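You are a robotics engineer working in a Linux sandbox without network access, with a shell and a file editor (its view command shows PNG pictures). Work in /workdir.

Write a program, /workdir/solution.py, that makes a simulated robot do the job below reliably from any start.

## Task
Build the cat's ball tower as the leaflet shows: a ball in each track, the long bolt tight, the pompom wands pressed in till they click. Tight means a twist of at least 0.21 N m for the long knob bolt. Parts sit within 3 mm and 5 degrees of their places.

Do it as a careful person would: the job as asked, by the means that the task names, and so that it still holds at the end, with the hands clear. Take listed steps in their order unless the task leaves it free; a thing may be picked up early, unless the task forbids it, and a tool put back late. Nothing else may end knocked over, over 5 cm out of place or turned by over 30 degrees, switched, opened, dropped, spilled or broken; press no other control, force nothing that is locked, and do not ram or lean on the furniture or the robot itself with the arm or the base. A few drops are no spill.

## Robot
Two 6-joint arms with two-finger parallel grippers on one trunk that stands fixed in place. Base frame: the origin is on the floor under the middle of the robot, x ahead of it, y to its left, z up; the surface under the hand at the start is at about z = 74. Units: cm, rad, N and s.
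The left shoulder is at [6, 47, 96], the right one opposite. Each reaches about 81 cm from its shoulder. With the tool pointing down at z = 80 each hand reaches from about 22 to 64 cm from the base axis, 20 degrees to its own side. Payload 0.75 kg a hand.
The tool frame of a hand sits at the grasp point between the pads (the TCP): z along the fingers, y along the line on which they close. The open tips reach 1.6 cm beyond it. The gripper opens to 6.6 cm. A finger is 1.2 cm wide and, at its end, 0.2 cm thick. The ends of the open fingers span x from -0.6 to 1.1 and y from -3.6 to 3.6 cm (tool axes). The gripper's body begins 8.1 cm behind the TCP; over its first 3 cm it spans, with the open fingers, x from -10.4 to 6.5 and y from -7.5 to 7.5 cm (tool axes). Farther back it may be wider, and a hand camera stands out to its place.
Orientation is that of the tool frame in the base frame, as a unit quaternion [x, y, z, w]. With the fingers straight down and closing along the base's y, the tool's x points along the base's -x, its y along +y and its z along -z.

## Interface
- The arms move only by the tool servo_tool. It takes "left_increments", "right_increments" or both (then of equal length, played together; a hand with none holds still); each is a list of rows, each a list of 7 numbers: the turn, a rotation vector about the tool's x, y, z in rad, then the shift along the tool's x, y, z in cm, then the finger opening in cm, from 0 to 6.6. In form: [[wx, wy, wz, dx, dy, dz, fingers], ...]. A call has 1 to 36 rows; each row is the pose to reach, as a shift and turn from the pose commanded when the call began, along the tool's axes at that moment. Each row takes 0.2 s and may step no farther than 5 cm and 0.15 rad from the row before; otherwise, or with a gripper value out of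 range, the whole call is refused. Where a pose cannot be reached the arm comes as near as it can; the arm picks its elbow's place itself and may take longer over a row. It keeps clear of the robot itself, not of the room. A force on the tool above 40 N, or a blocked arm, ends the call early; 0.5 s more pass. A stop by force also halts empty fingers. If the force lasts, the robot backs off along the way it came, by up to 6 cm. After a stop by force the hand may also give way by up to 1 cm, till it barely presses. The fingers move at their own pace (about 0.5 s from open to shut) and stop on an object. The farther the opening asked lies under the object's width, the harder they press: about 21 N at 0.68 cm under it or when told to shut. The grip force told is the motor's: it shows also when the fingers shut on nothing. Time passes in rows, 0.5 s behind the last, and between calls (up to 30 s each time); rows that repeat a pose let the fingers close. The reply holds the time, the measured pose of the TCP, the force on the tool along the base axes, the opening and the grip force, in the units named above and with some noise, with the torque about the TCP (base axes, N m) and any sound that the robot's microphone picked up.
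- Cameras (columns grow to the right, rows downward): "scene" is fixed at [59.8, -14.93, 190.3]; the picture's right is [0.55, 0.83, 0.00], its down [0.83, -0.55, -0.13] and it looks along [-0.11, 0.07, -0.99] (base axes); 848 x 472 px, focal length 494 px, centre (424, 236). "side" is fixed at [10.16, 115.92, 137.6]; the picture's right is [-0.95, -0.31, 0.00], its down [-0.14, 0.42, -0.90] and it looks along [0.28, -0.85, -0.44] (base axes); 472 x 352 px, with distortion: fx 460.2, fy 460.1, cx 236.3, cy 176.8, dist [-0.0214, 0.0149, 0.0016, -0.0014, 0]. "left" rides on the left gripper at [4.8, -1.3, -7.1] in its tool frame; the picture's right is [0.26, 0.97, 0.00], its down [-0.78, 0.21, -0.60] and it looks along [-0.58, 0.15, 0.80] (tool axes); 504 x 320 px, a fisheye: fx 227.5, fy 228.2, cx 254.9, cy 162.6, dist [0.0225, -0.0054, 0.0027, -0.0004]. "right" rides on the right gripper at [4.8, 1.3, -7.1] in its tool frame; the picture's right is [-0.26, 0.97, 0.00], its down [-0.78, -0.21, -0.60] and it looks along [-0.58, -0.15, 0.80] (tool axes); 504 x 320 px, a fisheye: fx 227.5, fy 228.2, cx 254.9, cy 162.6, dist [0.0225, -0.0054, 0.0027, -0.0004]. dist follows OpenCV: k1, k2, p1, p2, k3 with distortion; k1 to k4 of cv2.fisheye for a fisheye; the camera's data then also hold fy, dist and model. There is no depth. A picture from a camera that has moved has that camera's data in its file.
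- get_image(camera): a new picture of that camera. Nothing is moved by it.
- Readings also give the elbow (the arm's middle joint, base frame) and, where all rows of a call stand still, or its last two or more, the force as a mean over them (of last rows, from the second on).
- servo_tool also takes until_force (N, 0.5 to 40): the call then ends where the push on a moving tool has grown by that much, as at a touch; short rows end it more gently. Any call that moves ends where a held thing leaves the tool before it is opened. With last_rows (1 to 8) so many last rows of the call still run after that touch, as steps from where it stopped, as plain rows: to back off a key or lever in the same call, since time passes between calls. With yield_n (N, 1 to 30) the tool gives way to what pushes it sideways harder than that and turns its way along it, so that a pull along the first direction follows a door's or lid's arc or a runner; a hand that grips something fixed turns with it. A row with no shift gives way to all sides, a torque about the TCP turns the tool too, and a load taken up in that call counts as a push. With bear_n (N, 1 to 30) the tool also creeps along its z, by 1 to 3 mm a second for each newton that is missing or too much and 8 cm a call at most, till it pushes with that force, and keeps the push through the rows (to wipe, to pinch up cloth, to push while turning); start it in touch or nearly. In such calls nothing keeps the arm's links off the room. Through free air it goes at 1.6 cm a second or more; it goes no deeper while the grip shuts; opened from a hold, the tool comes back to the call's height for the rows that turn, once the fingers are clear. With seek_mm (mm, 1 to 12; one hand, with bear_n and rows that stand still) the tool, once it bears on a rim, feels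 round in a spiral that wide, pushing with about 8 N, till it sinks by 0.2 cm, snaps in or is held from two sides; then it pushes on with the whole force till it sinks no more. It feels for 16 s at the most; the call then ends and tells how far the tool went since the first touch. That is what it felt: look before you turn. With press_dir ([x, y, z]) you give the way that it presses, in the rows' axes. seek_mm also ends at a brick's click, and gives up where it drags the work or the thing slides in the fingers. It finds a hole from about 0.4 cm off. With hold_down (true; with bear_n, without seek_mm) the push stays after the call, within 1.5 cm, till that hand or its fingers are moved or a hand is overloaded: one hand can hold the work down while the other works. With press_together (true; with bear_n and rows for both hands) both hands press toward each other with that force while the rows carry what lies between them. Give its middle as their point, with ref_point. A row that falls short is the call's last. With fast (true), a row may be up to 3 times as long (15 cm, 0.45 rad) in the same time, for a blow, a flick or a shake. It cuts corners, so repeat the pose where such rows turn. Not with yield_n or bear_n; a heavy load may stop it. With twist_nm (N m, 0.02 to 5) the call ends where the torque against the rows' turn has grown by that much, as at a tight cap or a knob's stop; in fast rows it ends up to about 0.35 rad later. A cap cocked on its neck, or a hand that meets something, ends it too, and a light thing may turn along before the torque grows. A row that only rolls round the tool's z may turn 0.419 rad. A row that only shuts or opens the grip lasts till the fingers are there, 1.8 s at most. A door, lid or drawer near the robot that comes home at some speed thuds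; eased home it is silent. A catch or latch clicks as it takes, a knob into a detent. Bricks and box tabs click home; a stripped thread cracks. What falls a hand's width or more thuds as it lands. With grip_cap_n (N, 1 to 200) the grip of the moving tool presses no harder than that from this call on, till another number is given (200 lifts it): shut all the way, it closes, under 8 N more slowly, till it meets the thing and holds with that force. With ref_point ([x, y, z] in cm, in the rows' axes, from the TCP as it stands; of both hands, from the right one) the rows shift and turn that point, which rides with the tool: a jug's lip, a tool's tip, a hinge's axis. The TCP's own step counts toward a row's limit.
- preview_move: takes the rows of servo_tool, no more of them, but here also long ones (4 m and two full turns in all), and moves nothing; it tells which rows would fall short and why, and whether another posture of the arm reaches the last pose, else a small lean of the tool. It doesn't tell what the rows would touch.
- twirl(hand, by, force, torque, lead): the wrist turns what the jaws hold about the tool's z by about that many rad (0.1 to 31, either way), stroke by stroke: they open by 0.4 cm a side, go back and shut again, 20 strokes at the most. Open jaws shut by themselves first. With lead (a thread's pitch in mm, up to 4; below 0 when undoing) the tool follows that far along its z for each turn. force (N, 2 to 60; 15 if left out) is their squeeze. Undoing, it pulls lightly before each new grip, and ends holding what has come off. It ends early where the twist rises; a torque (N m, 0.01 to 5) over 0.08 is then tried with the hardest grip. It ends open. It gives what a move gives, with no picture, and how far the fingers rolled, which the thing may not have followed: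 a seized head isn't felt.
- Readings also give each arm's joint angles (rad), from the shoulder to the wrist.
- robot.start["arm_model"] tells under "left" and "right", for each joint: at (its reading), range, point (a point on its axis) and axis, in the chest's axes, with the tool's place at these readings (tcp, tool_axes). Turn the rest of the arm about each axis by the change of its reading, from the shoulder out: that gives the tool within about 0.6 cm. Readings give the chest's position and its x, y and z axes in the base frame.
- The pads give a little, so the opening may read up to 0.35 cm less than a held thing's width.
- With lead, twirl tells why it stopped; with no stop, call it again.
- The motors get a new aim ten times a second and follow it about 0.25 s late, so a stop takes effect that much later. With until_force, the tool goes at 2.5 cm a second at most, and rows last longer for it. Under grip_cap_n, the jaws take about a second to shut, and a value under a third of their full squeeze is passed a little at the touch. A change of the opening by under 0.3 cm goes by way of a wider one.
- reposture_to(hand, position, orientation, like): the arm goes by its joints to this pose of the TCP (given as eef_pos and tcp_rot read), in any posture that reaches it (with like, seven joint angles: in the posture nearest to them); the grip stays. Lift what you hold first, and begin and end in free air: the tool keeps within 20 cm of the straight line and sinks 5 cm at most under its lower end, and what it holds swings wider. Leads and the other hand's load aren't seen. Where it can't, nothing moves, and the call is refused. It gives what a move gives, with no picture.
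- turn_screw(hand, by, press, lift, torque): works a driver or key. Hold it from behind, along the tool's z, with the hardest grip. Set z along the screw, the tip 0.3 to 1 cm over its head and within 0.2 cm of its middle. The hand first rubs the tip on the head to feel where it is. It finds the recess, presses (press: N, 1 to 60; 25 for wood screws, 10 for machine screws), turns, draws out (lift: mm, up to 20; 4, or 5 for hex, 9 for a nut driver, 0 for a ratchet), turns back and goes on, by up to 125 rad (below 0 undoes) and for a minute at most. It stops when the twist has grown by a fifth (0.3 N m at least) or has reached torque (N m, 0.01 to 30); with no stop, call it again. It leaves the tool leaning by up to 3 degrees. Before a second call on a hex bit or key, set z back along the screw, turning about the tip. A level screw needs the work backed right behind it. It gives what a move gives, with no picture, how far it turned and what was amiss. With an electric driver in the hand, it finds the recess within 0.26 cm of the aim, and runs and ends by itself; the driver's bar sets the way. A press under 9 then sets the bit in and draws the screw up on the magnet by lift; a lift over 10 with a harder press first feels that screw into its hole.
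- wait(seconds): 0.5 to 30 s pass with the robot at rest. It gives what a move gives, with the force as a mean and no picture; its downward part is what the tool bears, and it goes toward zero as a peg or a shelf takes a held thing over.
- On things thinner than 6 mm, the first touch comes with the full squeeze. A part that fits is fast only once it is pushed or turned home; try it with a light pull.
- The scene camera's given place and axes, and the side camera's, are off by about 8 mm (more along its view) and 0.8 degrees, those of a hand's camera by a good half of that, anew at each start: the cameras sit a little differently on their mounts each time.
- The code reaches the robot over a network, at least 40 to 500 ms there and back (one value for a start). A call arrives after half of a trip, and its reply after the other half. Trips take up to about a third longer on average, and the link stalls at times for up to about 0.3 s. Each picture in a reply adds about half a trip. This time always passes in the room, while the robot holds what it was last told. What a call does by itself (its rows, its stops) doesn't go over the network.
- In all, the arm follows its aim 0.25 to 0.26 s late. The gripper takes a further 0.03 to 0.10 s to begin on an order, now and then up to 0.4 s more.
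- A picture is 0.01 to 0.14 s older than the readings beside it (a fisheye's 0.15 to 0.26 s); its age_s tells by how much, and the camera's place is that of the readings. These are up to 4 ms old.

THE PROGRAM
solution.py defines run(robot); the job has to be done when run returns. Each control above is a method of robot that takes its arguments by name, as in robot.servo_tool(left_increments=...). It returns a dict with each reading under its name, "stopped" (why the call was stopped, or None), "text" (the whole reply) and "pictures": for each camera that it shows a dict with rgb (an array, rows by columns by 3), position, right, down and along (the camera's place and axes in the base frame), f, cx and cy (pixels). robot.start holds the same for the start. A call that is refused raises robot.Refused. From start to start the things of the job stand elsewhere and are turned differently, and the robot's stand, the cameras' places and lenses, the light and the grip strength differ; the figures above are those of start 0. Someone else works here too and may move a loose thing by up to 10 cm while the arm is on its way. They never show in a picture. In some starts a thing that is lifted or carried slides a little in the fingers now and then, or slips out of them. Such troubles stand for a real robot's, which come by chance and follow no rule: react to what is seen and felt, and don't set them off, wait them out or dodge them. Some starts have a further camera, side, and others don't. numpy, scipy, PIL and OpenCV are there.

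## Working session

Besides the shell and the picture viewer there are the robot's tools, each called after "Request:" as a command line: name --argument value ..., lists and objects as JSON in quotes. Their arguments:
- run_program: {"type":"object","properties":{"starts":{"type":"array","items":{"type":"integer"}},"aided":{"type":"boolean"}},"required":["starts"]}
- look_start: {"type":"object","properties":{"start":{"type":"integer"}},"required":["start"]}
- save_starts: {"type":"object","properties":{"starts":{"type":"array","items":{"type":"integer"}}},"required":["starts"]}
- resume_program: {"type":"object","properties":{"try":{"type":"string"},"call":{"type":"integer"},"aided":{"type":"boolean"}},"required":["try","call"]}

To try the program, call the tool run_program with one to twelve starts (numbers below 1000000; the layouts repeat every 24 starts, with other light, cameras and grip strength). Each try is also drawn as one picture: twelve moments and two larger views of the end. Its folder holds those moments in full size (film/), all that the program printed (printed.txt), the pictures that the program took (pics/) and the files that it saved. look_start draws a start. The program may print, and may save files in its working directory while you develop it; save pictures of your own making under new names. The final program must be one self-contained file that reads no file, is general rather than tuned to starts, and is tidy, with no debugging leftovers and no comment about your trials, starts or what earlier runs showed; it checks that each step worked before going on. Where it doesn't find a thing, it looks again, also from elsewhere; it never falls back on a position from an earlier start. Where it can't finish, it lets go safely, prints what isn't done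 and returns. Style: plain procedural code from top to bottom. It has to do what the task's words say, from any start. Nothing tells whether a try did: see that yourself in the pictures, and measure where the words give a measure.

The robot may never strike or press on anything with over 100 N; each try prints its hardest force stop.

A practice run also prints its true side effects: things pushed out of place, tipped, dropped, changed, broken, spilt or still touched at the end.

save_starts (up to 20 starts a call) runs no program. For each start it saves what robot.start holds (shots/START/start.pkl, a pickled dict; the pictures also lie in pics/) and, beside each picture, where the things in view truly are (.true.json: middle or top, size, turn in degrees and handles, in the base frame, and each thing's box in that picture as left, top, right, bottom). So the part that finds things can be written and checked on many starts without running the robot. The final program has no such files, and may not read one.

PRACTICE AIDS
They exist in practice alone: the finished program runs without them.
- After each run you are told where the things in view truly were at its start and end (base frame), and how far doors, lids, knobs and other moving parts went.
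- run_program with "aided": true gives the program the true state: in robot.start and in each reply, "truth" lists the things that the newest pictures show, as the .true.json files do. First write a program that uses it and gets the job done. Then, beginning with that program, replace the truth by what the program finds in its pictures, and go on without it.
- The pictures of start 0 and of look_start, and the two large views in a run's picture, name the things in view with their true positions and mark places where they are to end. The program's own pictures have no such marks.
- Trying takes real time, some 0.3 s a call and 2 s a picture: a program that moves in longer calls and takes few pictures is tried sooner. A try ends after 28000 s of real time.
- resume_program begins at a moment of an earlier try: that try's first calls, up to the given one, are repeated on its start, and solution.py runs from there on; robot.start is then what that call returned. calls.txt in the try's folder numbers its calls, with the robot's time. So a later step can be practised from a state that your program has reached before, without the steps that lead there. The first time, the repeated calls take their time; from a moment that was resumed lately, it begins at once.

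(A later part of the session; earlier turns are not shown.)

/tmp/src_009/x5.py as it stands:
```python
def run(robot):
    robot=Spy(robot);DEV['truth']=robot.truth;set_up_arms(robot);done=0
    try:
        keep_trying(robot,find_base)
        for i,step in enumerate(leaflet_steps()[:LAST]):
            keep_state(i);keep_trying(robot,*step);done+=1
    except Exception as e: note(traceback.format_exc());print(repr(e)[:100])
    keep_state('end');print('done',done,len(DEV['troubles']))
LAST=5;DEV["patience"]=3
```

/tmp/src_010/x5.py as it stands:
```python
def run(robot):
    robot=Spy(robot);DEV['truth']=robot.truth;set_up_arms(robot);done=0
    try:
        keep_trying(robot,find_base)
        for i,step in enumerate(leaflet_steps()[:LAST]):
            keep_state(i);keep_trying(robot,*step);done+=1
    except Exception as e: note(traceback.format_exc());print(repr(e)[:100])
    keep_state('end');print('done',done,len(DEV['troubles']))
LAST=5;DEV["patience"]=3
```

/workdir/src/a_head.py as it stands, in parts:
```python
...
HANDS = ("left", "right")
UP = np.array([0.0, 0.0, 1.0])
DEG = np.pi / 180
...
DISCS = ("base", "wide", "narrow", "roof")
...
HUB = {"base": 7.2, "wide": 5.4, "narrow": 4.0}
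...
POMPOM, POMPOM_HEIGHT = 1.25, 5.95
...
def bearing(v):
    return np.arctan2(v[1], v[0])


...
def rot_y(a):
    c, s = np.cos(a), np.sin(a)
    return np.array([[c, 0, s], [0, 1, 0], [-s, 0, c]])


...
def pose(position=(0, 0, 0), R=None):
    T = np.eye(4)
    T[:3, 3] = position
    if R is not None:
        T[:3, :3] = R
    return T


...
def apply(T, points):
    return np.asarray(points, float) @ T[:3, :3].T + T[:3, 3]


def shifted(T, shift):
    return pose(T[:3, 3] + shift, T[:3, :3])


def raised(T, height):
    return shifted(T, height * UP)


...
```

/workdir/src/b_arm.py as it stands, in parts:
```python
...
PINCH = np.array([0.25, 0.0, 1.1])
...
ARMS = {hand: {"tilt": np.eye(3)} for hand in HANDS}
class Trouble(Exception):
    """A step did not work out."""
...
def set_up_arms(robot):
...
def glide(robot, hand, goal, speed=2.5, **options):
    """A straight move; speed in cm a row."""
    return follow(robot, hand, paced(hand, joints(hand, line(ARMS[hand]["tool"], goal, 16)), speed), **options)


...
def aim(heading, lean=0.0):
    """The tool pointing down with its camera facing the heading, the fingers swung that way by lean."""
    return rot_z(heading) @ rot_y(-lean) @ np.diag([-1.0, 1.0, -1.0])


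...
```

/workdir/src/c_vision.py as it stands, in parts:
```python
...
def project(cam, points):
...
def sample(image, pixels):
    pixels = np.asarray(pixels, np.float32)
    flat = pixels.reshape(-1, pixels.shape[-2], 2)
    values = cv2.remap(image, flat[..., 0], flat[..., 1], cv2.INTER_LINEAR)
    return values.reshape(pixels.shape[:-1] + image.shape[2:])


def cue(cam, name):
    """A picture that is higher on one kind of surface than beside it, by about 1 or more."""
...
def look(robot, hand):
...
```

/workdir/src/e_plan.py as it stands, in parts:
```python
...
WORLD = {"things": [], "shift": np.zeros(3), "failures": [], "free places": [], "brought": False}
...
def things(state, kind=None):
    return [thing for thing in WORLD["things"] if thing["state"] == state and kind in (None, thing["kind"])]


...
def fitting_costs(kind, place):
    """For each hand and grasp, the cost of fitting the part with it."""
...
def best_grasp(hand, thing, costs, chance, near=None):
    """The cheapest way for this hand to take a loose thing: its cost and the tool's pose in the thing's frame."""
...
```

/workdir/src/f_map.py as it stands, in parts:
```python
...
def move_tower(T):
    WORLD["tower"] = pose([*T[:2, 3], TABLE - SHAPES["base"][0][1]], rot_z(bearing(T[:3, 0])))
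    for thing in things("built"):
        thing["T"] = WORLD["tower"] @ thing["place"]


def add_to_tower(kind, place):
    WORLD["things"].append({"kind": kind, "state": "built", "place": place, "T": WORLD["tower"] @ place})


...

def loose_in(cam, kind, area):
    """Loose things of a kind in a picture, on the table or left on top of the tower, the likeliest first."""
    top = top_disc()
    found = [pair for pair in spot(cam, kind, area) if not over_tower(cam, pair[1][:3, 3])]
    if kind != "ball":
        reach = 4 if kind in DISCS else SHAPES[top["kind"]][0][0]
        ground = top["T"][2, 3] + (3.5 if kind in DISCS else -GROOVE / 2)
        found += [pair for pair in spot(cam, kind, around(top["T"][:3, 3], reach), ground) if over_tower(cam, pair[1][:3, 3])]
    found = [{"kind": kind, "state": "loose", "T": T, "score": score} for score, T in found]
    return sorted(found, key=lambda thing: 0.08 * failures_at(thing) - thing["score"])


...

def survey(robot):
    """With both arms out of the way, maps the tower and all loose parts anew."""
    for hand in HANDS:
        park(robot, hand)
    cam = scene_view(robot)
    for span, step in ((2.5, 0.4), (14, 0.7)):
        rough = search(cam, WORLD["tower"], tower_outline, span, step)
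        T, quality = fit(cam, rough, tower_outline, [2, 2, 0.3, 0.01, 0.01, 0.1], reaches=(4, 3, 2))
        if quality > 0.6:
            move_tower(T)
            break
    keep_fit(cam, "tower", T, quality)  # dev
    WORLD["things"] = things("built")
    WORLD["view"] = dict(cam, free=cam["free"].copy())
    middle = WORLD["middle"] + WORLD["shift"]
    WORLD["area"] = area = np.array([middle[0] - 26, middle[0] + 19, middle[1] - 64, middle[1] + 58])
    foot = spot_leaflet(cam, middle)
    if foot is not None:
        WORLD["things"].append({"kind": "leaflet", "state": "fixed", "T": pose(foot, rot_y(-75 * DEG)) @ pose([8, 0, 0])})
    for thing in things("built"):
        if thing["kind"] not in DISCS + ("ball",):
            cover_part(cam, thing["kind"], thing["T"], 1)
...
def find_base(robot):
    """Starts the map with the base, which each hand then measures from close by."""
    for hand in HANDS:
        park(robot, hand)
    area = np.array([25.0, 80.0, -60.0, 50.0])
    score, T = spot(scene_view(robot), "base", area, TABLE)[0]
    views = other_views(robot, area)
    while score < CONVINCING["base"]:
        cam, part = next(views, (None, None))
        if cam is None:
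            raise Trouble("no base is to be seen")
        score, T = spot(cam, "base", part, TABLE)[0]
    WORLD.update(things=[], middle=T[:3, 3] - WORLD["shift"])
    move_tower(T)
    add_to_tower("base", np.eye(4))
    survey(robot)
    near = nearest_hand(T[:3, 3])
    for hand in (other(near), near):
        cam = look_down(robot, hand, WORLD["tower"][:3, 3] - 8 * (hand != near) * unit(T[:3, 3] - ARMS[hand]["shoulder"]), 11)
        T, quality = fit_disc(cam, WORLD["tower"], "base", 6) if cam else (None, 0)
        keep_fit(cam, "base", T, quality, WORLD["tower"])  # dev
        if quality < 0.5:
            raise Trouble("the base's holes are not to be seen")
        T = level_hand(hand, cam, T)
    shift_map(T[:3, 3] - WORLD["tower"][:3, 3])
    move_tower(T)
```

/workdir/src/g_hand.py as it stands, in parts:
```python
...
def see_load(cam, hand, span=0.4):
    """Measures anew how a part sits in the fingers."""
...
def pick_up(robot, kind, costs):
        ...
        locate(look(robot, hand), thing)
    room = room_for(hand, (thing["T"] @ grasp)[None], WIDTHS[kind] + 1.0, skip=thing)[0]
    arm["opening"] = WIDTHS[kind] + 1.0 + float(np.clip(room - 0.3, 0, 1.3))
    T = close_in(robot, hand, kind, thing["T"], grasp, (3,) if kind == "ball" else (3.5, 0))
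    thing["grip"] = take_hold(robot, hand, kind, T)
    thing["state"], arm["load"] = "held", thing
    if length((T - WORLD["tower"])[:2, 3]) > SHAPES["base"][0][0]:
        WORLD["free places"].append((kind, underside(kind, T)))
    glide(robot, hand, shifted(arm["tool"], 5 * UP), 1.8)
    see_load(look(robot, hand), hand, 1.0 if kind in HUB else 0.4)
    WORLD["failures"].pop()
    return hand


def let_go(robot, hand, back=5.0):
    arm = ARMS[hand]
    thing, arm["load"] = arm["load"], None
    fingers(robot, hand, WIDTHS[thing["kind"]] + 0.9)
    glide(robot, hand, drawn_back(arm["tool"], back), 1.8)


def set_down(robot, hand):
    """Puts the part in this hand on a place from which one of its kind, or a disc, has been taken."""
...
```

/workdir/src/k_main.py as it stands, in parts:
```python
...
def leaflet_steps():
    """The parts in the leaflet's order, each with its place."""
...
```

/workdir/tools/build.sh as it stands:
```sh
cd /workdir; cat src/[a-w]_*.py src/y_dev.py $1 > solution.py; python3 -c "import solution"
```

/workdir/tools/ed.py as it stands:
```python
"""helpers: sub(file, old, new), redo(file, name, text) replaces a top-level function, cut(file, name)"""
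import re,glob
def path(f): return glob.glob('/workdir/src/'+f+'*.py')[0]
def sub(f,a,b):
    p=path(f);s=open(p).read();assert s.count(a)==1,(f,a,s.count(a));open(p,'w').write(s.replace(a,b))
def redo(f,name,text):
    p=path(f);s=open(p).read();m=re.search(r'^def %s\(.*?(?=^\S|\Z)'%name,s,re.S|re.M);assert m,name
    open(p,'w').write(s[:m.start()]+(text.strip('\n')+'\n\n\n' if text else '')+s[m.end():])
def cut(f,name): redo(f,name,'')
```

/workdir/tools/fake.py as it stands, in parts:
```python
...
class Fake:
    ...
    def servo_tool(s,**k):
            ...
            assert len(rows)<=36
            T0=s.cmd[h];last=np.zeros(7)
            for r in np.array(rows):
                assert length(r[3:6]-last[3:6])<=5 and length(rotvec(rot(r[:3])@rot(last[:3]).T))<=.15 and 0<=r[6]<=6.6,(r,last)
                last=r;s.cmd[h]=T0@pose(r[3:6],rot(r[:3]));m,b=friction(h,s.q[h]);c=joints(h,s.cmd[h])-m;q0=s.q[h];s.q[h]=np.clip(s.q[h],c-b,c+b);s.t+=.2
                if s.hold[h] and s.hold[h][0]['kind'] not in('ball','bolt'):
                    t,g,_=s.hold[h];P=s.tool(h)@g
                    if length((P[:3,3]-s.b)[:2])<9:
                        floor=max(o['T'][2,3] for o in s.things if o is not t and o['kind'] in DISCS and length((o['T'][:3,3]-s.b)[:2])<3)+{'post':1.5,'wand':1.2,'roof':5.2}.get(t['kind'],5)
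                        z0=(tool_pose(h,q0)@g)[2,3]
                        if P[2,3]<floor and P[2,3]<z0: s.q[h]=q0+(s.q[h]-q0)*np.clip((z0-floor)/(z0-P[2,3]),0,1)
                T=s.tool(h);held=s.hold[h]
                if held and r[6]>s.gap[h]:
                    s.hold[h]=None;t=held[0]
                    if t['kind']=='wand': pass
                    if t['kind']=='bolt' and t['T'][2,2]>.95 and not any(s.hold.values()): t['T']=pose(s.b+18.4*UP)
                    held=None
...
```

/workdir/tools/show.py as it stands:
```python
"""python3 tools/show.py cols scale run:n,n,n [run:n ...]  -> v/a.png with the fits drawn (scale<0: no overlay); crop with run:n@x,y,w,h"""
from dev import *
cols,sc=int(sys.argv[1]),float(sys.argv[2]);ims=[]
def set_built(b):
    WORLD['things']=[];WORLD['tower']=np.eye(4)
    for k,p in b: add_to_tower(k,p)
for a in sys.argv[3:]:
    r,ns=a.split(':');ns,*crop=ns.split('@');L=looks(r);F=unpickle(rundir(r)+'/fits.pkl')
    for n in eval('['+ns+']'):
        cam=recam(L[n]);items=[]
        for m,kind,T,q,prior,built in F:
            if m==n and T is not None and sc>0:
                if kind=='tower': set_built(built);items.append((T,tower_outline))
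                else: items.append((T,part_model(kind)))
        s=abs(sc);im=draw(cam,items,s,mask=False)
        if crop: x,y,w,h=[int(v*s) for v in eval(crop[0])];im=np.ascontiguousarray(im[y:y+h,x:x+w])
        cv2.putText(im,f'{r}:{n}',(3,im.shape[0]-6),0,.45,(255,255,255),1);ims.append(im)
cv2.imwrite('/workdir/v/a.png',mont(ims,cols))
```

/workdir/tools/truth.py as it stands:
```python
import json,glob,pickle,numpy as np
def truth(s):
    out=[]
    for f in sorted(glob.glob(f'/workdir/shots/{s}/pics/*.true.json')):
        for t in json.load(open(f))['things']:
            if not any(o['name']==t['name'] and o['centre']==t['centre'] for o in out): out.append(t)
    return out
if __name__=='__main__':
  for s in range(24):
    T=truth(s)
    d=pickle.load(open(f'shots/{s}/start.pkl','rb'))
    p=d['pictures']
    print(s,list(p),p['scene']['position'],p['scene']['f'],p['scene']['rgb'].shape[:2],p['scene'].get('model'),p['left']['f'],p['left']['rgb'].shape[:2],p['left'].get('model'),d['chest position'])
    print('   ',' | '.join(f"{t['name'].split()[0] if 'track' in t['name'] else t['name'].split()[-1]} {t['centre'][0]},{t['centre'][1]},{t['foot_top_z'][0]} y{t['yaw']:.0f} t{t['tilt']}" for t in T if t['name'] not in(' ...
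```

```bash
def hover(robot, hand, goal, height):
    ARMS[hand]["tower"] = WORLD["tower"]
    travel(robot, hand, tool_for(hand, raised(goal, height)))


def height_over(hand, goal):
    return part_now(hand)[2, 3] - goal[2, 3]


def foot_of(hand):
    """The middle of the part's lower end, in the tool's frame."""
    load = ARMS[hand]["load"]
    return apply(load["grip"], SHAPES[load["kind"]][0][1] * UP)


def steer(robot, hand, X, within):
    adjust(robot, hand, tool_for(hand, X), foot_of(hand), within)


def lower(robot, hand, X, stride=0.12):
    """Inches the part down to this pose, slowly while it is off its line, and no more than a light push where it is stopped."""
    tool, foot = tool_for(hand, X), foot_of(hand)
    way, trace = 0.5 - miss_at(hand, tool, foot)[2], []
    for _ in range(18):
        miss = miss_at(hand, tool, foot)
        trace.append("%.1f/%.1f" % (10 * length(miss[:2]), -10 * miss[2]))  # dev
        if miss[2] > -0.04 or way < 0:
            break
        miss[2] = -stride * np.clip(2 - length(miss[:2]) / (0.8 * stride), 0.2, 1)
        way += miss[2]
        inch(robot, hand, miss, foot)
    note("lower", *trace)  # dev


def bear_down(robot, hand, way, force):
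    """Goes straight down by the way that is left, and pushes there with this force."""
    tool = ARMS[hand]["tool"]
    path = joints(hand, np.array([raised(tool, -max(way, 0) * share) for share in (0.35, 0.7, 1, 1, 1)]))
    return follow(robot, hand, path, -force * np.linspace(0.2, 1, 5)[:, None] * UP, free=False, until_force=40)


def relax(robot, hand):
    """Takes all push off the tool where it stands."""
    q = joints(hand, ARMS[hand]["tool"])
    send(robot, hand, [tool_pose(hand, q + friction(hand, q)[0] + ARMS[hand]["drift"])] * 2)


def thread_pins(robot, hand, goal, measure):
    """Lowers a part from just above its place until pins and holes have met."""
    for attempt in range(7):
        for _ in range(3):
            steer(robot, hand, raised(goal, PIN + 0.55), 0.3)
            measure(robot, hand)
            if length(step_to(part_now(hand), goal) * [1, 1, 0, 12, 12, 6]) < 0.55:
                break
        aside = level(attempt * 2.4) * 0.13 * (attempt > 1)
        lower(robot, hand, shifted(goal, aside + (PIN - 0.5) * UP))
        measure(robot, hand)
        X = part_now(hand)
        if X[2, 3] - goal[2, 3] < PIN - 0.25 and length((X - goal)[:2, 3]) < 0.3 and X[2, 2] > np.cos(8 * DEG):
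            note("threaded", ARMS[hand]["load"]["kind"], attempt)  # dev
            return
        glide(robot, hand, raised(ARMS[hand]["tool"], 1.8), 1.0)
        measure(robot, hand)
    raise Trouble(f"the {ARMS[hand]['load']['kind']} does not go into its place")


def fit_peg(robot, kind, place):
    """Sets a post into its hole, or presses a wand in till it clicks."""
    hand, goal = fetch(robot, kind, place)
    hover(robot, hand, goal, 5.5)
    sight(robot, hand)
    thread_pins(robot, hand, goal, sight)
    for force in (6,) if kind == "post" else (4, 8, 12, 17, 22, 28):
        reply = bear_down(robot, hand, height_over(hand, goal), force)
        note_part(hand, "pushed")  # dev
        if "click" in reply["text"]:
            break
    relax(robot, hand)
    sight(robot, hand)  # dev
    let_go(robot, hand)
    return seated(hand, look(robot, hand), kind, goal)


def fit_ball(robot, kind, place):
    hand, goal = fetch(robot, kind, place)
    hover(robot, hand, goal, 5.0)
    sight(robot, hand)
    steer(robot, hand, raised(goal, 1.8), 0.3)
    sight(robot, hand)
    steer(robot, hand, raised(goal, 0.2), 0.2)
    let_go(robot, hand)
    return ball_in_track(robot, place)


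def fit_disc_on_posts(robot, kind, place):
    hand, goal = fetch(robot, kind, place)
    hover(robot, hand, goal, 9.0)
    radius = SHAPES[kind][0][0]
    marks = np.vstack([0 * UP, circle(0 * UP, radius, 12, "", 0)[0], circle(-5 * UP, radius + 1.5, 12, "", 0)[0]])
    busy = np.array([tool_for(hand, raised(goal, height)) for height in (9, 6, 3, 0)])
    tools, costs = viewpoints(other(hand), apply(WORLD["tower"] @ goal, marks), busy)
    watch(robot, hand, 12, tools[costs.argmin()])
    glide(robot, hand, tool_for(hand, raised(goal, 4.0)))
    watch_disc(robot, hand, 2.5)
    steer(robot, hand, raised(goal, 3.0), 0.5)
    thread_pins(robot, hand, goal, watch_disc)
    bear_down(robot, hand, height_over(hand, goal), 8 if kind == "roof" else 1)
    relax(robot, hand)
    watch_disc(robot, hand)  # dev
    let_go(robot, hand)
    return seated(other(hand), look(robot, other(hand)), kind, goal, True)


def fit_bolt(robot, kind, place):
    """Feeds the bolt down through the middles of the discs, and lets it go just short of the thread in the base."""
    hand, goal = fetch(robot, kind, place)
    tip = goal[2, 3] + SHAPES[kind][0][1]
    mouths = [disc["place"][2, 3] + SHAPES[disc["kind"]][-1][2] - tip for disc in things("built") if disc["kind"] in DISCS][::-1]
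    hover(robot, hand, goal, mouths[0] + 3.5)
    top = apply(WORLD["tower"], (tip + mouths[0]) * UP)
    marks = top + np.vstack([np.linspace(0, 24, 12)[:, None] * UP, circle(-6 * UP, 9, 12, "", 0)[0]])
    busy = np.array([tool_for(hand, raised(goal, height)) for height in np.linspace(3, mouths[0] + 3.5, 5)])
    tools, costs = viewpoints(other(hand), marks, busy)
    ways = unit((tools @ ARMS[other(hand)]["mount"])[:, :2, 3] - top[:2])
    pairs = costs + costs[:, None] + 6 / (1.01 - (ways @ ways.T) ** 2)
    pair = list(tools[list(np.unravel_index(pairs.argmin(), pairs.shape))])
    watch_bolt(robot, hand, pair)
    for mouth in mouths:
        lowest = BOLT_RELEASE + (part_now(hand)[2, 3] - apply(inverse(ARMS[hand]["tower"]) @ ARMS[hand]["tool"], PINCH)[2])
        lowest = min(lowest, 2.0) if len(mouths) < 4 else lowest  # dev
        if mouth - 1 < lowest:
            break
        for attempt in range(5):
            steer(robot, hand, raised(goal, mouth + 0.7), 0.25)
            lower(robot, hand, shifted(goal, level(attempt * 2.4) * 0.25 * (attempt > 1) + (mouth - 1) * UP), 0.25)
            watch_bolt(robot, hand)
            if height_over(hand, goal) < mouth - 0.6:
                break
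            glide(robot, hand, raised(ARMS[hand]["tool"], 1.8), 1.0)
            pair.reverse()
            watch_bolt(robot, hand, pair)
        else:
            raise Trouble("the bolt does not go through the discs")
    steer(robot, hand, raised(goal, lowest), 0.25)
    let_go(robot, hand)
    return seated(other(hand), look(robot, other(hand)), kind, goal)


def plan_strokes(hand, knob):
    """The tool's pose on the knob at the start of a stroke, with as little lean as the reach allows, and the stroke's angle."""
    toward, best = bearing(knob - ARMS[hand]["shoulder"]), (np.inf, None, 0)
    for lean in range(0, 46, 5):
        for half in (45, 35, 25):
            tools = np.array([pinching(knob, aim(toward + turn * DEG, lean * DEG)) for turn in np.linspace(half, -half, 7)])
            cost = effort(hand, tools, 4.5, backs=(3,), skip=things("built", "bolt")[0]).max() + lean / 6 + 90 / half
            best = min(best, (cost, tools[0], 2 * half * DEG), key=lambda choice: choice[0])
    if not np.isfinite(best[0]):
        raise Trouble("no hand can turn the bolt's knob")
    note("strokes", best[0], np.arccos(-best[1][2, 2]) / DEG, best[2] / DEG)  # dev
    return best[1:]


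def tighten_bolt(robot, place):
    """Screws the knob down stroke by stroke, pressing on it so that the tower does not turn along."""
    def grasp():
        return pinching(apply(arm["tower"] @ place, (height + 0.25) * UP), start[:3, :3])

    hand = nearest_hand(WORLD["tower"][:3, 3])
    arm, height = ARMS[hand], 0.6
    start, angle = plan_strokes(hand, apply(WORLD["tower"] @ place, height * UP))
    arm.update(opening=4.8, tower=WORLD["tower"])
    travel(robot, hand, drawn_back(start, 4))
    height = knob_height(hand, look(robot, hand), place)
    tight = 0
    for stroke in range(60):
        if height is None:
            raise Trouble("the bolt's knob is not to be seen")
        glide(robot, hand, grasp(), 4.4 if stroke else 1.5)
        height = knob_height(hand, look(robot, hand), place)
        if height is None:
            raise Trouble("the bolt's knob is not to be seen")
        adjust(robot, hand, grasp(), within=0.17)
        fingers(robot, hand, 0, grip_cap_n=DEV["cap"])
        before = arm["torque"]
        axis = pose(arm["tower"][:3, 3])
        tools = np.array([axis @ pose(R=rot_z(-turn)) @ inverse(axis) @ arm["tool"] for turn in np.linspace(0, angle, 24)])
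        path = paced(hand, joints(hand, tools), 3.5)
        reply = follow(robot, hand, path, np.tile(-DEV["push"] * UP, (len(path), 1)), free=False, twist_nm=DEV["twist"])
        note("stroke", stroke, "h", height, "gap", arm["gap"], "tower", arm["tower"][:3, 3], bearing(arm["tower"][:3, 0]) / DEG, "T", before, arm["torque"], "F", arm["force"], "miss", miss_at(hand, tools[-1], PINCH) * [1, 1, 1, 57, 57, 57], reply["stopped"])  # dev
        relax(robot, hand)
        fingers(robot, hand, 4.8, grip_cap_n=200)
        tight = tight + 1 if reply["stopped"] else 0
        if tight > 1 or stroke > DEV["strokes"]:
            break
    glide(robot, hand, drawn_back(arm["tool"], 4), 1.8)


E
python3 - <<'E'
import sys;sys.path.insert(0,'tools')
from ed import *
sub('a','''    "tube":''','''    "knob": [(1.5, -0.8, 0.8)],
    "tube":''')
sub('a','POST_RING = 2.4\n','PIN = 0.9\nPOST_RING = 2.4\n')
sub('f','''        if kind == "post" and place[2, 3] < discs[-1]["place"][2, 3]:''','''        if kind == "bolt" or kind == "post" and place[2, 3] < discs[-1]["place"][2, 3]:''')
sub('f',''' in zip(edges, parts) if edge[3] != "steel"]''',''' in zip(edges, parts)]''')
redo('k','leaflet_steps','''
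def leaflet_steps():
    """The parts in the leaflet's order, each with its place."""
    steps = []
    for floor, (below, above) in enumerate(zip(DISCS, DISCS[1:])):
        top = 5.0 * floor
        steps += [("post", pose(hole + (top + 1.5) * UP)) for hole in farthest_first(hole_places(below))]
        steps.append(("ball", pose([(HUB[below] + SHAPES[below][0][0] - RIM) / 2, 0, top - GROOVE + BALL])))
        steps.append((above, pose((top + 3.0 - SHAPES[above][0][1]) * UP)))
    roof = steps[-1][1][2, 3]
    steps.append(("bolt", pose((roof + 2.2) * UP)))
    return steps + [("wand", pose(hole + (roof + 1.2) * UP)) for hole in farthest_first(hole_places("roof"))]


def fit_part(robot, kind, place):
    """Gets one part into its place, unless the last one that left the fingers has come to sit there."""
    action = fit_disc_on_posts if kind in DISCS else {"ball": fit_ball, "bolt": fit_bolt}.get(kind, fit_peg)
    there = WORLD["let go"] and not any(arm["load"] for arm in ARMS.values()) and in_place(robot, kind, place)
    WORLD["let go"] = False
    if not there and not action(robot, kind, place):
        raise Trouble(f"the {kind} does not sit in its place")
    WORLD["let go"] = False
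    add_to_tower(kind, place)
''')
redo('k','back_off','''
def back_off(robot):
    """Gets both hands out of whatever they are near."""
    for hand in sorted(HANDS, key=lambda hand: ARMS[hand]["load"] is not None):
        arm, load = ARMS[hand], ARMS[hand]["load"]
        if not load and arm["opening"] < arm["gap"] + 0.1 and arm["gap"] < 6:
            fingers(robot, hand, arm["gap"] + 0.8, grip_cap_n=200)
        if room_for(hand, arm["tool"][None], arm["gap"], load=load)[0] > 3:
            continue
        goal = drawn_back(arm["tool"], 4)
        if load:
            foot, top = underside(load["kind"], arm["tool"] @ load["grip"]), top_disc()["T"][:3, 3]
            goal = raised(arm["tool"], max(4, (top[2] + 5 - foot[2]) * (length((foot - top)[:2]) < 4)))
        glide(robot, hand, goal, 1.5)
''')
sub('e','''WORLD = {"things": [], "shift": np.zeros(3), "failures": [], "free places": []}''','''WORLD = {"things": [], "shift": np.zeros(3), "failures": [], "free places": [], "let go": False}''')
sub('h','''    ARMS[hand]["tower"] = WORLD["tower"]
    travel(robot, hand, tool_for''','''    ARMS[hand]["tower"], WORLD["let go"] = WORLD["tower"], True
    travel(robot, hand, tool_for''')
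import re
for f in 'ehk':
    p=path(f);s=open(p).read();open(p,'w').write(s.replace('"let go"','"brought"'))
sub('y','''        pickle.dump((cam.get("n"), kind, T, quality, prior,''','''        back = cam["T0"] @ inverse(cam["T"])
        pickle.dump((cam.get("n"), kind, back @ T, quality, None if prior is None else back @ prior,''')
sub('y','''    cam["n"] = DEV["n"]
''','''    cam["n"], cam["T0"] = DEV["n"], cam["T"]
''')
sub('f','''[round(t["score"], 2) for t''','''[int(100 * t["score"]) for t''')
E
cat > src/x5.py <<'E'
def run(robot):
    robot=Spy(robot);DEV['truth']=robot.truth;set_up_arms(robot);done=0
    key=int(round(abs(robot.start['left_eef_pos'][0])*100));quick=QUICK(key)
    DEV.update(cap=(200,14)[key//2%2],push=(3,7)[key//4%2],twist=.25,strokes=40);note('key',key,quick,DEV['cap'],DEV['push'])
    try:
        keep_trying(robot,find_base)
        steps=leaflet_steps()
        if quick: steps=[('roof',pose(2.2*UP))]+[(k,raised(p,-13)) for k,p in steps[-3:]]+steps[-4:-3]
        for i,(kind,place) in enumerate(steps):
            keep_state(i);keep_trying(robot,fit_part,kind,place)
            if kind=='bolt': keep_state('tighten');keep_trying(robot,tighten_bolt,place)
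            done+=1
        for h in HANDS: park(robot,h)
    except Exception as e: note(traceback.format_exc());print(repr(e)[:100])
    keep_state('end');print('done',done,len(DEV['troubles']))
DEV["patience"]=6
def QUICK(key): return key in KEYS
E
python3 - <<'E' >> src/x5.py
import pickle
print('KEYS=',[int(round(abs(pickle.load(open(f'/workdir/shots/{n}/start.pkl','rb'))['left_eef_pos'][0])*100)) for n in (0,1,2,4,11,16)])
E
sh tools/build.sh src/x5.py && (OMP_NUM_THREADS=1 python3 tools/fake.py 1 & OMP_NUM_THREADS=1 python3 tools/fake.py 3; wait); grep -h -A8 "TROUBLE\|Traceback" /tmp/fake/1/log.txt | grep -v "fit \|look\|route" | cut -c1-170 | tail -30;  grep -h "TROUBLE\|Error\|STATE" /tmp/fake/3/log.txt | tail
```

```text
Trouble('the roof does not come to sit well in a hand')
done 0 7
1 sim 720s pics 81 calls 491 cpu 37s
Trouble('the left hand does not see the post held out to it')
done 12 7
3 sim 918s pics 175 calls 367 cpu 103s
[270 329s] TROUBLE the roof is not to be seen over the tower
[275 342s] survey {'base': [], 'wide': [62], 'narrow': [73], 'roof': [60], 'ball': [91, 91, 91], 'wand': [93, 90, 74], 'bolt': [94], 'post': [93, 93, 93, 93, 93, 93, 93]}
[275 342s] placing inf
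[275 342s] set down roof 0.53
[279 352s] TROUBLE the roof does not come to sit well in a hand
[282 357s] survey {'base': [], 'wide': [62], 'narrow': [71], 'roof': [72], 'ball': [91, 91, 91], 'wand': [93, 93, 90], 'bolt': [94], 'post': [93, 93, 93, 93, 93, 93, 93, 
[282 357s] pick roof right [ 40.66 -22.57  76.8 ] 4.24 lean 28.0
--
[380 474s] TROUBLE the roof is not to be seen over the tower
[384 484s] survey {'base': [], 'wide': [62], 'narrow': [72], 'roof': [], 'ball': [91, 91, 91], 'wand': [90, 87, 74], 'bolt': [94], 'post': [93, 93, 93, 93, 93, 93, 93, 72
[384 484s] placing 2.03
--
[536 651s] TROUBLE the roof is not to be seen over the tower
[539 659s] survey {'base': [], 'wide': [62], 'narrow': [73], 'roof': [61], 'ball': [91, 91, 91], 'wand': [90, 90, 74], 'bolt': [94], 'post': [93, 93, 93, 93, 93, 93, 93]}
[539 659s] placing 2.27
--
[564 698s] TROUBLE the tower is not where it was
[568 711s] survey {'base': [], 'wide': [62], 'narrow': [72], 'roof': [], 'ball': [91, 91, 91], 'wand': [90, 89, 74], 'bolt': [94], 'post': [93, 93, 93, 93, 93, 93, 93]} 0
[568 711s] placing inf
[568 711s] set down roof 0.12
[572 720s] TROUBLE the roof does not come to sit well in a hand
[572 720s] Traceback (most recent call last):
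  File "/workdir/solution.py", line 2147, in run
    keep_state(i);keep_trying(robot,fit_part,kind,place)
                  ~~~~~~~~~~~^^^^^^^^^^^^^^^^^^^^^^^^^^^
  File "/workdir/solution.py", line 2050, in keep_trying
    return action(robot, *details)
  File "/workdir/solution.py", line 2021, in fit_part
    if not there and not action(robot, kind, place):
                         ~~~~~~^^^^^^^^^^^^^^^^^^^^
[426 652s] STATE 11
[474 731s] STATE 12
[491 767s] TROUBLE the left hand does not see the post held out to it
[499 791s] TROUBLE the left hand does not see the post held out to it
[509 819s] TROUBLE the left hand does not see the post held out to it
[518 845s] TROUBLE the left hand does not see the post held out to it
[526 870s] TROUBLE the left hand does not see the post held out to it
[534 894s] TROUBLE the left hand does not see the post held out to it
[542 918s] TROUBLE the left hand does not see the post held out to it
[542 918s] STATE end
```

```bash
cd /workdir && grep -A40 "STATE 12" /tmp/fake/3/log.txt | grep -v "trim\|route" | cut -c1-170 | tail -22; n=$(grep -B3 "does not see" /tmp/fake/3/log.txt | grep -o "look [0-9]*" | head -2 | cut -d' ' -f2 | paste -sd,); python3 tools/show.py 2 1 /tmp/fake/3:$n
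```

```text
[480 743s] look 153 right
[480 743s]   fit post q 0.45 [ 57.89 -48.42  76.33] axis [ 0.5  -0.87  0.04] [-0.15 -0.02  0.13 -0.7  -0.41 -5.58]
[482 746s] look 154 right
[482 746s]   fit post q 0.33 [ 57.65 -48.17  76.43] axis [ 0.44 -0.9   0.05] [-0.24  0.25  0.1  -0.19 -0.11 -4.  ]
[484 748s] gap post 1.38
[486 751s] look 155 right
[486 751s]   fit post q 0.29 [ 57.85 -48.34  79.97] axis [-0.41  0.73  0.55] [-0.04  0.07 -1.36 30.62 17.86 -0.67]
[486 751s]   grip [0.   0.   1.05] [ 0.87 -0.   -0.5 ]
[486 751s] meeting 8.77 [39.16  8.41 85.23]
[489 761s] look 156 right
[489 761s]   fit post q 0.29 [38.32  8.79 84.22] axis [-0.29 -0.71  0.64] [ -0.83   0.38  -1.   -14.97  24.61  20.67]
[489 761s]   grip [0.   0.   1.05] [ 0.87 -0.   -0.5 ]
[491 767s] look 157 left
[491 767s]   fit post q 0.19 [38.94  7.97 85.83] axis [-0.75 -0.62  0.22] [-0.21 -0.44  0.61  0.24 -0.46 -1.08]
[491 767s] TROUBLE the left hand does not see the post held out to it
[495 780s] look 158 scene
[495 780s]   fit tower q 0.78 [ 52.41 -21.08  77.66] axis [0.   0.02 1.  ] 
[495 780s] survey {'base': [], 'wide': [], 'narrow': [], 'roof': [94], 'ball': [91], 'wand': [92, 83], 'bolt': [88], 'post': []} 1
[495 780s] meeting 8.91 [51.79  1.51 87.95]
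[497 785s] look 159 right
[497 785s]   fit post q 0.29 [51.24  2.15 86.89] axis [-0.51 -0.73  0.46] [ -0.55   0.64  -1.07 -15.5   23.77  21.26]
[497 785s]   grip [0.   0.   1.05] [ 0.87 -0.   -0.5 ]
```

View /workdir/v/a.png

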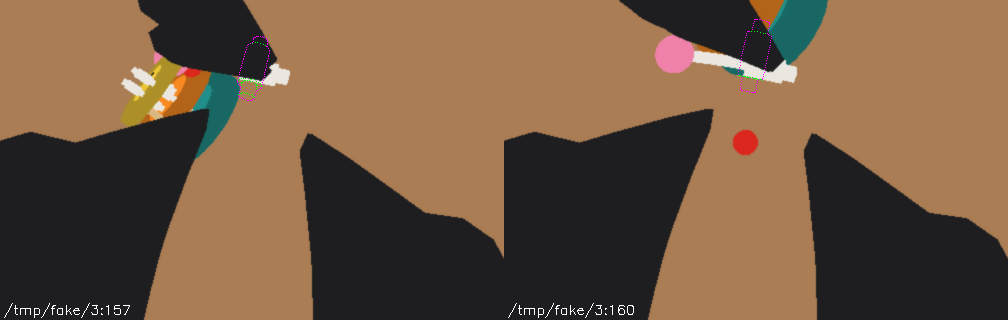

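```bash
cd /workdir && grep "survey" /tmp/fake/3/log.txt | cut -c1-200 | sed -n '1p;12,14p'; cat tools/t_find.py; (OMP_NUM_THREADS=1 python3 tools/t_find.py post,wand,bolt,ball,base,wide,narrow,roof 'range(12)' > /tmp/a1 & OMP_NUM_THREADS=1 python3 tools/t_find.py post,wand,bolt,ball,base,wide,narrow,roof 'range(12,24)' > /tmp/a2; wait); cat /tmp/a1 /tmp/a2 | cut -c1-250 | head -30
```

```text
[4 7s] survey {'base': [], 'wide': [71], 'narrow': [74], 'roof': [94], 'ball': [91, 91, 91], 'wand': [93, 92, 83], 'bolt': [88], 'post': [93, 93, 93, 93, 93, 93, 93, 93]} 1
[379 577s] survey {'base': [], 'wide': [], 'narrow': [], 'roof': [94], 'ball': [91], 'wand': [93, 92, 83], 'bolt': [88], 'post': [93, 93]} 1
[428 657s] survey {'base': [], 'wide': [], 'narrow': [], 'roof': [94], 'ball': [91], 'wand': [93, 92, 83], 'bolt': [88], 'post': [93]} 1
[476 735s] survey {'base': [], 'wide': [], 'narrow': [], 'roof': [94], 'ball': [91], 'wand': [93, 92, 83], 'bolt': [88], 'post': []} 1
from dev import *
from truth import truth
kinds=sys.argv[1].split(',');ims=[]
for s in eval(sys.argv[2]):
    d=pickle.load(open(f'shots/{s}/start.pkl','rb'));take_readings(d);cam=camera(d['pictures']['scene'])
    for h in HANDS: cover_arm(cam,h,1.2)
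    TT=truth(s);b=[t for t in TT if 'base' in t['name']][0]['centre'];area=np.array([b[0]-25,b[0]+18.5,b[1]-62,b[1]+58])
    items=[]
    for k in kinds:
        t0=time.time();F=spot(cam,k,area);tr=[t for t in TT if {'ball':'cat ball'}.get(k,k) in t['name']];o=[]
        for sc,T in F[:COUNTS.get(k,17)+1]:
            m=[t for t in tr if length((t['centre']-T[:3,3])[:2])<3.2]
            o.append('%.2f%s%s'%(sc,'L' if T[2,2]<.5 else '',('*' if any((t['tilt']>45)==(T[2,2]<.5) for t in m) else '?') if m else '(%.0f,%.0f)'%tuple((T[:3,3]-b)[:2])))
            if sc>.3: items.append((T,lambda e,k=k:outline(k,e)))
        vis=sum(sample(cam['free'],project(cam,[t['centre']]))[0]>.9 for t in tr)
        print(s,k,vis,'%.1fs'%(time.time()-t0),*o)
    ims.append(draw(cam,items))
cv2.imwrite('v/a.png',mont(ims[:4],2))
0 post 4 0.5s 0.93* 0.93* 0.93* 0.91* 0.81* 0.78(-14,-39) 0.77* 0.73(-13,-51) 0.58(13,-27) 0.55L(18,50)
0 wand 0 0.7s 0.90(-13,-51) 0.88(-14,-39) 0.84(1,-17) 0.61(3,22)
0 bolt 0 0.5s 0.77L(13,-27) 0.35L(9,-25)
0 ball 3 0.1s 0.91* 0.87* 0.81* 0.54(-3,49)
0 base 1 0.1s 0.84*
0 wide 1 0.1s 0.62*
0 narrow 1 0.1s 0.90*
0 roof 1 0.0s 0.94*
1 post 8 0.5s 0.94* 0.94* 0.93* 0.93* 0.93* 0.93* 0.93* 0.90* 0.81(-19,-35) 0.75(-12,-51)
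1 wand 0 0.7s 0.89(-12,-51) 0.85(-19,-35) 0.83(2,-20) 0.68L(-16,26)
1 bolt 0 0.5s 0.86L(12,15) 0.40L(-19,-58)
1 ball 3 0.1s 0.91* 0.91* 0.85* 0.51(-3,50)
1 base 1 0.0s 0.85*
1 wide 1 0.1s 0.70*
1 narrow 1 0.0s 0.91*
1 roof 1 0.0s 0.94*
2 post 7 0.5s 0.93* 0.93* 0.93* 0.93* 0.93* 0.92* 0.83* 0.75(0,-23) 0.70(-9,-33) 0.69(6,-16)
2 wand 0 0.7s 0.84(0,-23) 0.84(6,-16) 0.82(-9,-33) 0.67L(-18,50)
2 bolt 0 0.5s 0.56L(16,-11) 0.40L(17,42)
2 ball 3 0.0s 0.91* 0.91* 0.88* 0.42(18,26)
2 base 0 0.1s 0.19(-15,-18)
2 wide 1 0.0s 0.69*
2 narrow 1 0.0s 0.89*
2 roof 0 0.0s 0.81*
3 post 5 0.5s 0.94L* 0.93* 0.93* 0.93* 0.79(6,-28) 0.56(8,-31) 0.51(18,-30) 0.47L(2,30) 0.44(19,-35) 0.43L(2,56)
3 wand 0 0.8s 0.89(6,-28) 0.64(12,-7) 0.57(-21,29) 0.56L(2,56)
3 bolt 0 0.5s 0.84L(15,-8) 0.40L(14,-19)
3 ball 3 0.1s 0.91* 0.90* 0.89* 0.37(-3,56)
3 base 0 0.1s 0.73*
3 wide 0 0.1s 0.70*
```

```bash
cd /workdir && grep "pick post" /tmp/fake/3/log.txt | cut -c1-90; python3 - <<'E'
import sys;sys.path.insert(0,'tools')
from ed import *
sub('f','''    WORLD["view"] = dict(cam, free=cam["free"].copy())''','''    WORLD["view"] = cam''')
sub('f','''    found = [{"kind": kind, "state": "loose", "T": T, "score": score} for score, T in found]''','''    found = [{"kind": kind, "state": "loose", "T": T, "score": score - 0.25 * (kind == "post" and has_pompom(cam, T))}
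             for score, T in found]''')
sub('f','''def loose_in(''','''def has_pompom(cam, T):
    """Tells a wand's foot from a post."""
    return sample(cue(cam, "pink"), project(cam, apply(T, np.outer([-1, 1], POMPOM_HEIGHT * UP)))).max() > 0.7


def loose_in(''')
sub('g','''    if quality < 0.5:
        raise Trouble(f"the {kind} is not where''','''    if quality < 0.55:
        raise Trouble(f"the {kind} is not where''')
sub('g','''    see_load(look(robot, hand), hand, 1.0 if kind in HUB else 0.4)
    WORLD["failures"].pop()''','''    if see_load(look(robot, hand), hand, 1.0 if kind in HUB else 0.4) < 0.35 and kind in ("post", "wand"):
        glide(robot, hand, raised(arm["tool"], -5), 1.8, free=False)
        let_go(robot, hand)
        raise Trouble(f"what the hand took does not look like a {kind}")
    WORLD["failures"].pop()''')
sub('g','''    glide(robot, hand, shifted(arm["tool"], 5 * UP), 1.8)''','''    glide(robot, hand, raised(arm["tool"], 5), 1.8)''')
sub('k','''                survey(robot)
''','''                survey(robot)
            for hand in HANDS:
                if ARMS[hand]["load"] and attempt % 2 == 0:
                    set_down(robot, hand)
                    survey(robot)
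''')
sub('x5',"steps=[('roof',pose(2.2*UP))]+[(k,raised(p,-13))","steps=[('wide',pose(2.*UP)),('roof',pose(4.2*UP))]+[(k,raised(p,-11))")
E
sed -i "s/+{'post':1.5,'wand':1.2,'roof':5.2}.get(t\['kind'\],5)/+{'post':1.5,'wand':1.2,'roof':5.2}.get(t['kind'],5)-3*(t['kind'] in DISCS and not any(o['kind']=='post' and length((o['T'][:3,3]-s.b)[:2])<4 for o in s.things))/" tools/fake.py
cat > tools/tr.sh <<'E'
for d in "$@"; do echo "== $d $(grep STATE $d/log.txt | tail -2 | paste -sd' ')"; grep -h "TROUBLE\|Error\|set down" $d/log.txt | cut -c1-120; done
E
sh tools/build.sh src/x5.py && (OMP_NUM_THREADS=1 python3 tools/fake.py 1 & OMP_NUM_THREADS=1 python3 tools/fake.py 3; wait); sh tools/tr.sh /tmp/fake/1 /tmp/fake/3
```

```text
[11 25s] pick post right [32.32 -7.49 76.9 ] 1.67 lean 23.0
[44 68s] pick post right [ 36.48 -11.37  76.9 ] 1.95 lean 23.0
[77 111s] pick post right [30.32  9.72 76.9 ] 2.25 lean 31.0
[180 263s] pick post left [39.71 14.8  76.9 ] 5.72 lean 12.0
[228 340s] pick post left [45.71 25.53 76.9 ] 5.79 lean 12.0
[276 417s] pick post left [33.45  3.47 75.47] 6.07 lean 90.0
[379 577s] pick post left [40.3  30.36 76.91] 5.91 lean 12.0
[428 657s] pick post left [35.51 29.51 76.91] 6.02 lean 12.0
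[476 735s] pick post right [ 57.28 -47.85  76.81] 13.66 lean 38.0
Trouble('no hand can get at a bolt')
done 5 7
1 sim 292s pics 63 calls 131 cpu 41s
Trouble('no hand can get at a ball')
done 13 7
3 sim 795s pics 167 calls 359 cpu 98s
== /tmp/fake/1 [181 278s] STATE 5 [194 291s] STATE end
[183 283s] TROUBLE no hand can get at a bolt
[185 284s] TROUBLE no hand can get at a bolt
[187 286s] TROUBLE no hand can get at a bolt
[189 288s] TROUBLE no hand can get at a bolt
[191 289s] TROUBLE no hand can get at a bolt
[193 291s] TROUBLE no hand can get at a bolt
[194 291s] TROUBLE no hand can get at a bolt
== /tmp/fake/3 [508 775s] STATE 13 [526 794s] STATE end
[510 779s] TROUBLE no hand can get at a ball
[513 782s] TROUBLE no hand can get at a ball
[516 785s] TROUBLE no hand can get at a ball
[519 788s] TROUBLE no hand can get at a ball
[522 791s] TROUBLE no hand can get at a ball
[525 794s] TROUBLE no hand can get at a ball
[526 794s] TROUBLE no hand can get at a ball
```

```bash
cd /workdir && cat > tools/t_plan.py <<'E'
from fake import *
kinds=sys.argv[1].split(',');lim=float(sys.argv[3]) if len(sys.argv)>3 else 9
for n in eval(sys.argv[2]):
    f=Fake(n);set_up_arms(f);b=f.b
    for h in HANDS:
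        side=1 if h=='right' else -1;ARMS[h]['tool']=pose(ARMS[h]['shoulder']+[3,23*side,10],aim(82*DEG*side))
    loose=[dict(t,state='doubtful' if t['kind']=='tube' else 'loose') for t in f.things[1:]]
    WORLD['things']=loose+[{"kind":"leaflet","state":"fixed","T":pose([b[0]+19.5,b[1],74],rot_y(-75*DEG))@pose([8,0,0])}]
    move_tower(f.things[0]['T']);add_to_tower('base',np.eye(4));out=[];steps=leaflet_steps()
    for i,(k,place) in enumerate(steps):
        if k in kinds and all(kk!=k for kk,_ in steps[i+1:]):
            costs=fitting_costs(k,place)
            if min(c.min() for c in costs.values())>4: out.append('%s FIT %.1f'%(k,min(c.min() for c in costs.values())))
            for t in things('loose',k):
                c,g,h=min((best_grasp(h,t,costs,0)+(h,) for h in HANDS),key=lambda a:a[0])
                if c>lim: out.append('%s(%.0f,%.0f)%s %.1f %s z%.1f lean%.0f'%(k,*t['T'][:2,3],'L%.0f'%(bearing(-t['T'][:3,2])/DEG)*int(t['T'][2,2]<.5),c,h[0],apply(g,PINCH)[2],np.arccos(-(t['T']@g)[2,2])/DEG))
        if k in DISCS: WORLD['things']=[t for t in WORLD['things'] if t['kind']!=k]
        if k=='roof': WORLD['things']=[t for t in WORLD['things'] if t['state']!='loose' or t['kind'] in('bolt','wand')]
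        add_to_tower(k,place)
    print(n,'b(%.0f,%.0f)'%tuple(b[:2]),' | '.join(out))
E
cat > tools/par.sh <<'E'
# sh tools/par.sh script arg1 [arg3]: runs over the 24 layouts on two cores
export OMP_NUM_THREADS=1; python3 $1 $2 'range(12)' $3 > /tmp/a1 2>&1 & python3 $1 $2 'range(12,24)' $3 > /tmp/a2 2>&1; wait; cat /tmp/a1 /tmp/a2
E
sh tools/par.sh tools/t_plan.py post,ball,wand,bolt,wide,narrow,roof 8.5
```

```text
0 b(52,-6) bolt(66,-33)L156 9.7 r z-7.5 lean11
1 b(52,-1) bolt(65,12)L-74 inf l z-3.0 lean141
2 b(48,-16) ball(58,2) 11.3 l z0.0 lean40 | bolt(65,-24)L-98 18.1 r z-6.0 lean11 | wand(54,-31) 10.0 r z0.6 lean30
3 b(52,-21) post(37,-18) 14.1 r z0.8 lean12 | ball(67,-4) inf l z0.0 lean0 | bolt(66,-28)L-92 24.0 r z-7.5 lean20
4 b(46,-27) wand(56,-50)L-28 11.2 r z0.6 lean40 | wand(30,-35)L-94 12.7 r z-0.8 lean11
5 b(50,-11) ball(61,7) inf l z0.0 lean0 | wand(59,6) 9.7 l z0.6 lean38
6 b(52,-20) ball(61,-2) inf l z0.0 lean0
7 b(52,-1) 
8 b(52,-11) ball(64,7) 13.0 l z0.0 lean40
9 b(52,-21) post(58,-2) 9.6 r z0.8 lean31 | post(59,-9)L-59 inf l z0.8 lean78
10 b(48,-26) bolt(46,-45)L15 8.6 r z-4.5 lean12 | wand(46,-46) 8.9 r z0.6 lean38
11 b(52,-26) ball(64,-8) 14.5 r z0.0 lean40 | bolt(68,-38)L-99 17.8 r z-4.5 lean12
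12 b(52,-11) ball(66,7) inf l z0.0 lean0 | bolt(66,-23)L-74 inf l z-3.0 lean141 | wand(75,39)L1 12.9 l z0.6 lean40
13 b(47,-26) bolt(54,-29)L-63 24.6 r z-7.5 lean32 | wand(51,-29) inf l z0.6 lean30
14 b(52,-11) ball(61,5) 9.7 l z0.0 lean40 | bolt(65,-24)L-85 23.2 r z-7.5 lean20
15 b(48,-16) ball(62,1) inf l z0.0 lean0 | bolt(46,-32)L-3 15.2 r z-7.5 lean5
16 b(58,-16) ball(58,2) 11.8 l z0.0 lean40 | bolt(72,-27)L-83 inf l z-3.0 lean141
17 b(48,-21) post(61,-4) 11.5 r z1.1 lean38 | bolt(44,-19)L-134 inf l z-3.0 lean141
18 b(52,-26) ball(67,-8) inf l z0.0 lean0 | wand(48,-25) inf l z0.6 lean30
19 b(48,-6) bolt(61,-17)L-139 15.2 r z-4.5 lean18 | wand(41,-7) inf l z0.6 lean30
20 b(52,-1) 
21 b(52,-16) post(69,9) inf l z0.8 lean12 | ball(62,-1) inf l z0.0 lean0 | ball(56,2) 10.5 l z0.0 lean40 | bolt(69,-19)L-139 inf l z-3.0 lean141
22 b(52,-21) post(34,-14) 13.4 r z0.8 lean38 | ball(66,-5) inf l z0.0 lean0 | wand(77,22)L-0 inf l z0.6 lean116
23 b(48,-16) ball(66,7) inf l z0.0 lean0 | ball(55,0) 9.9 l z0.0 lean40 | bolt(59,-28)L-149 12.3 r z-6.0 lean12
```

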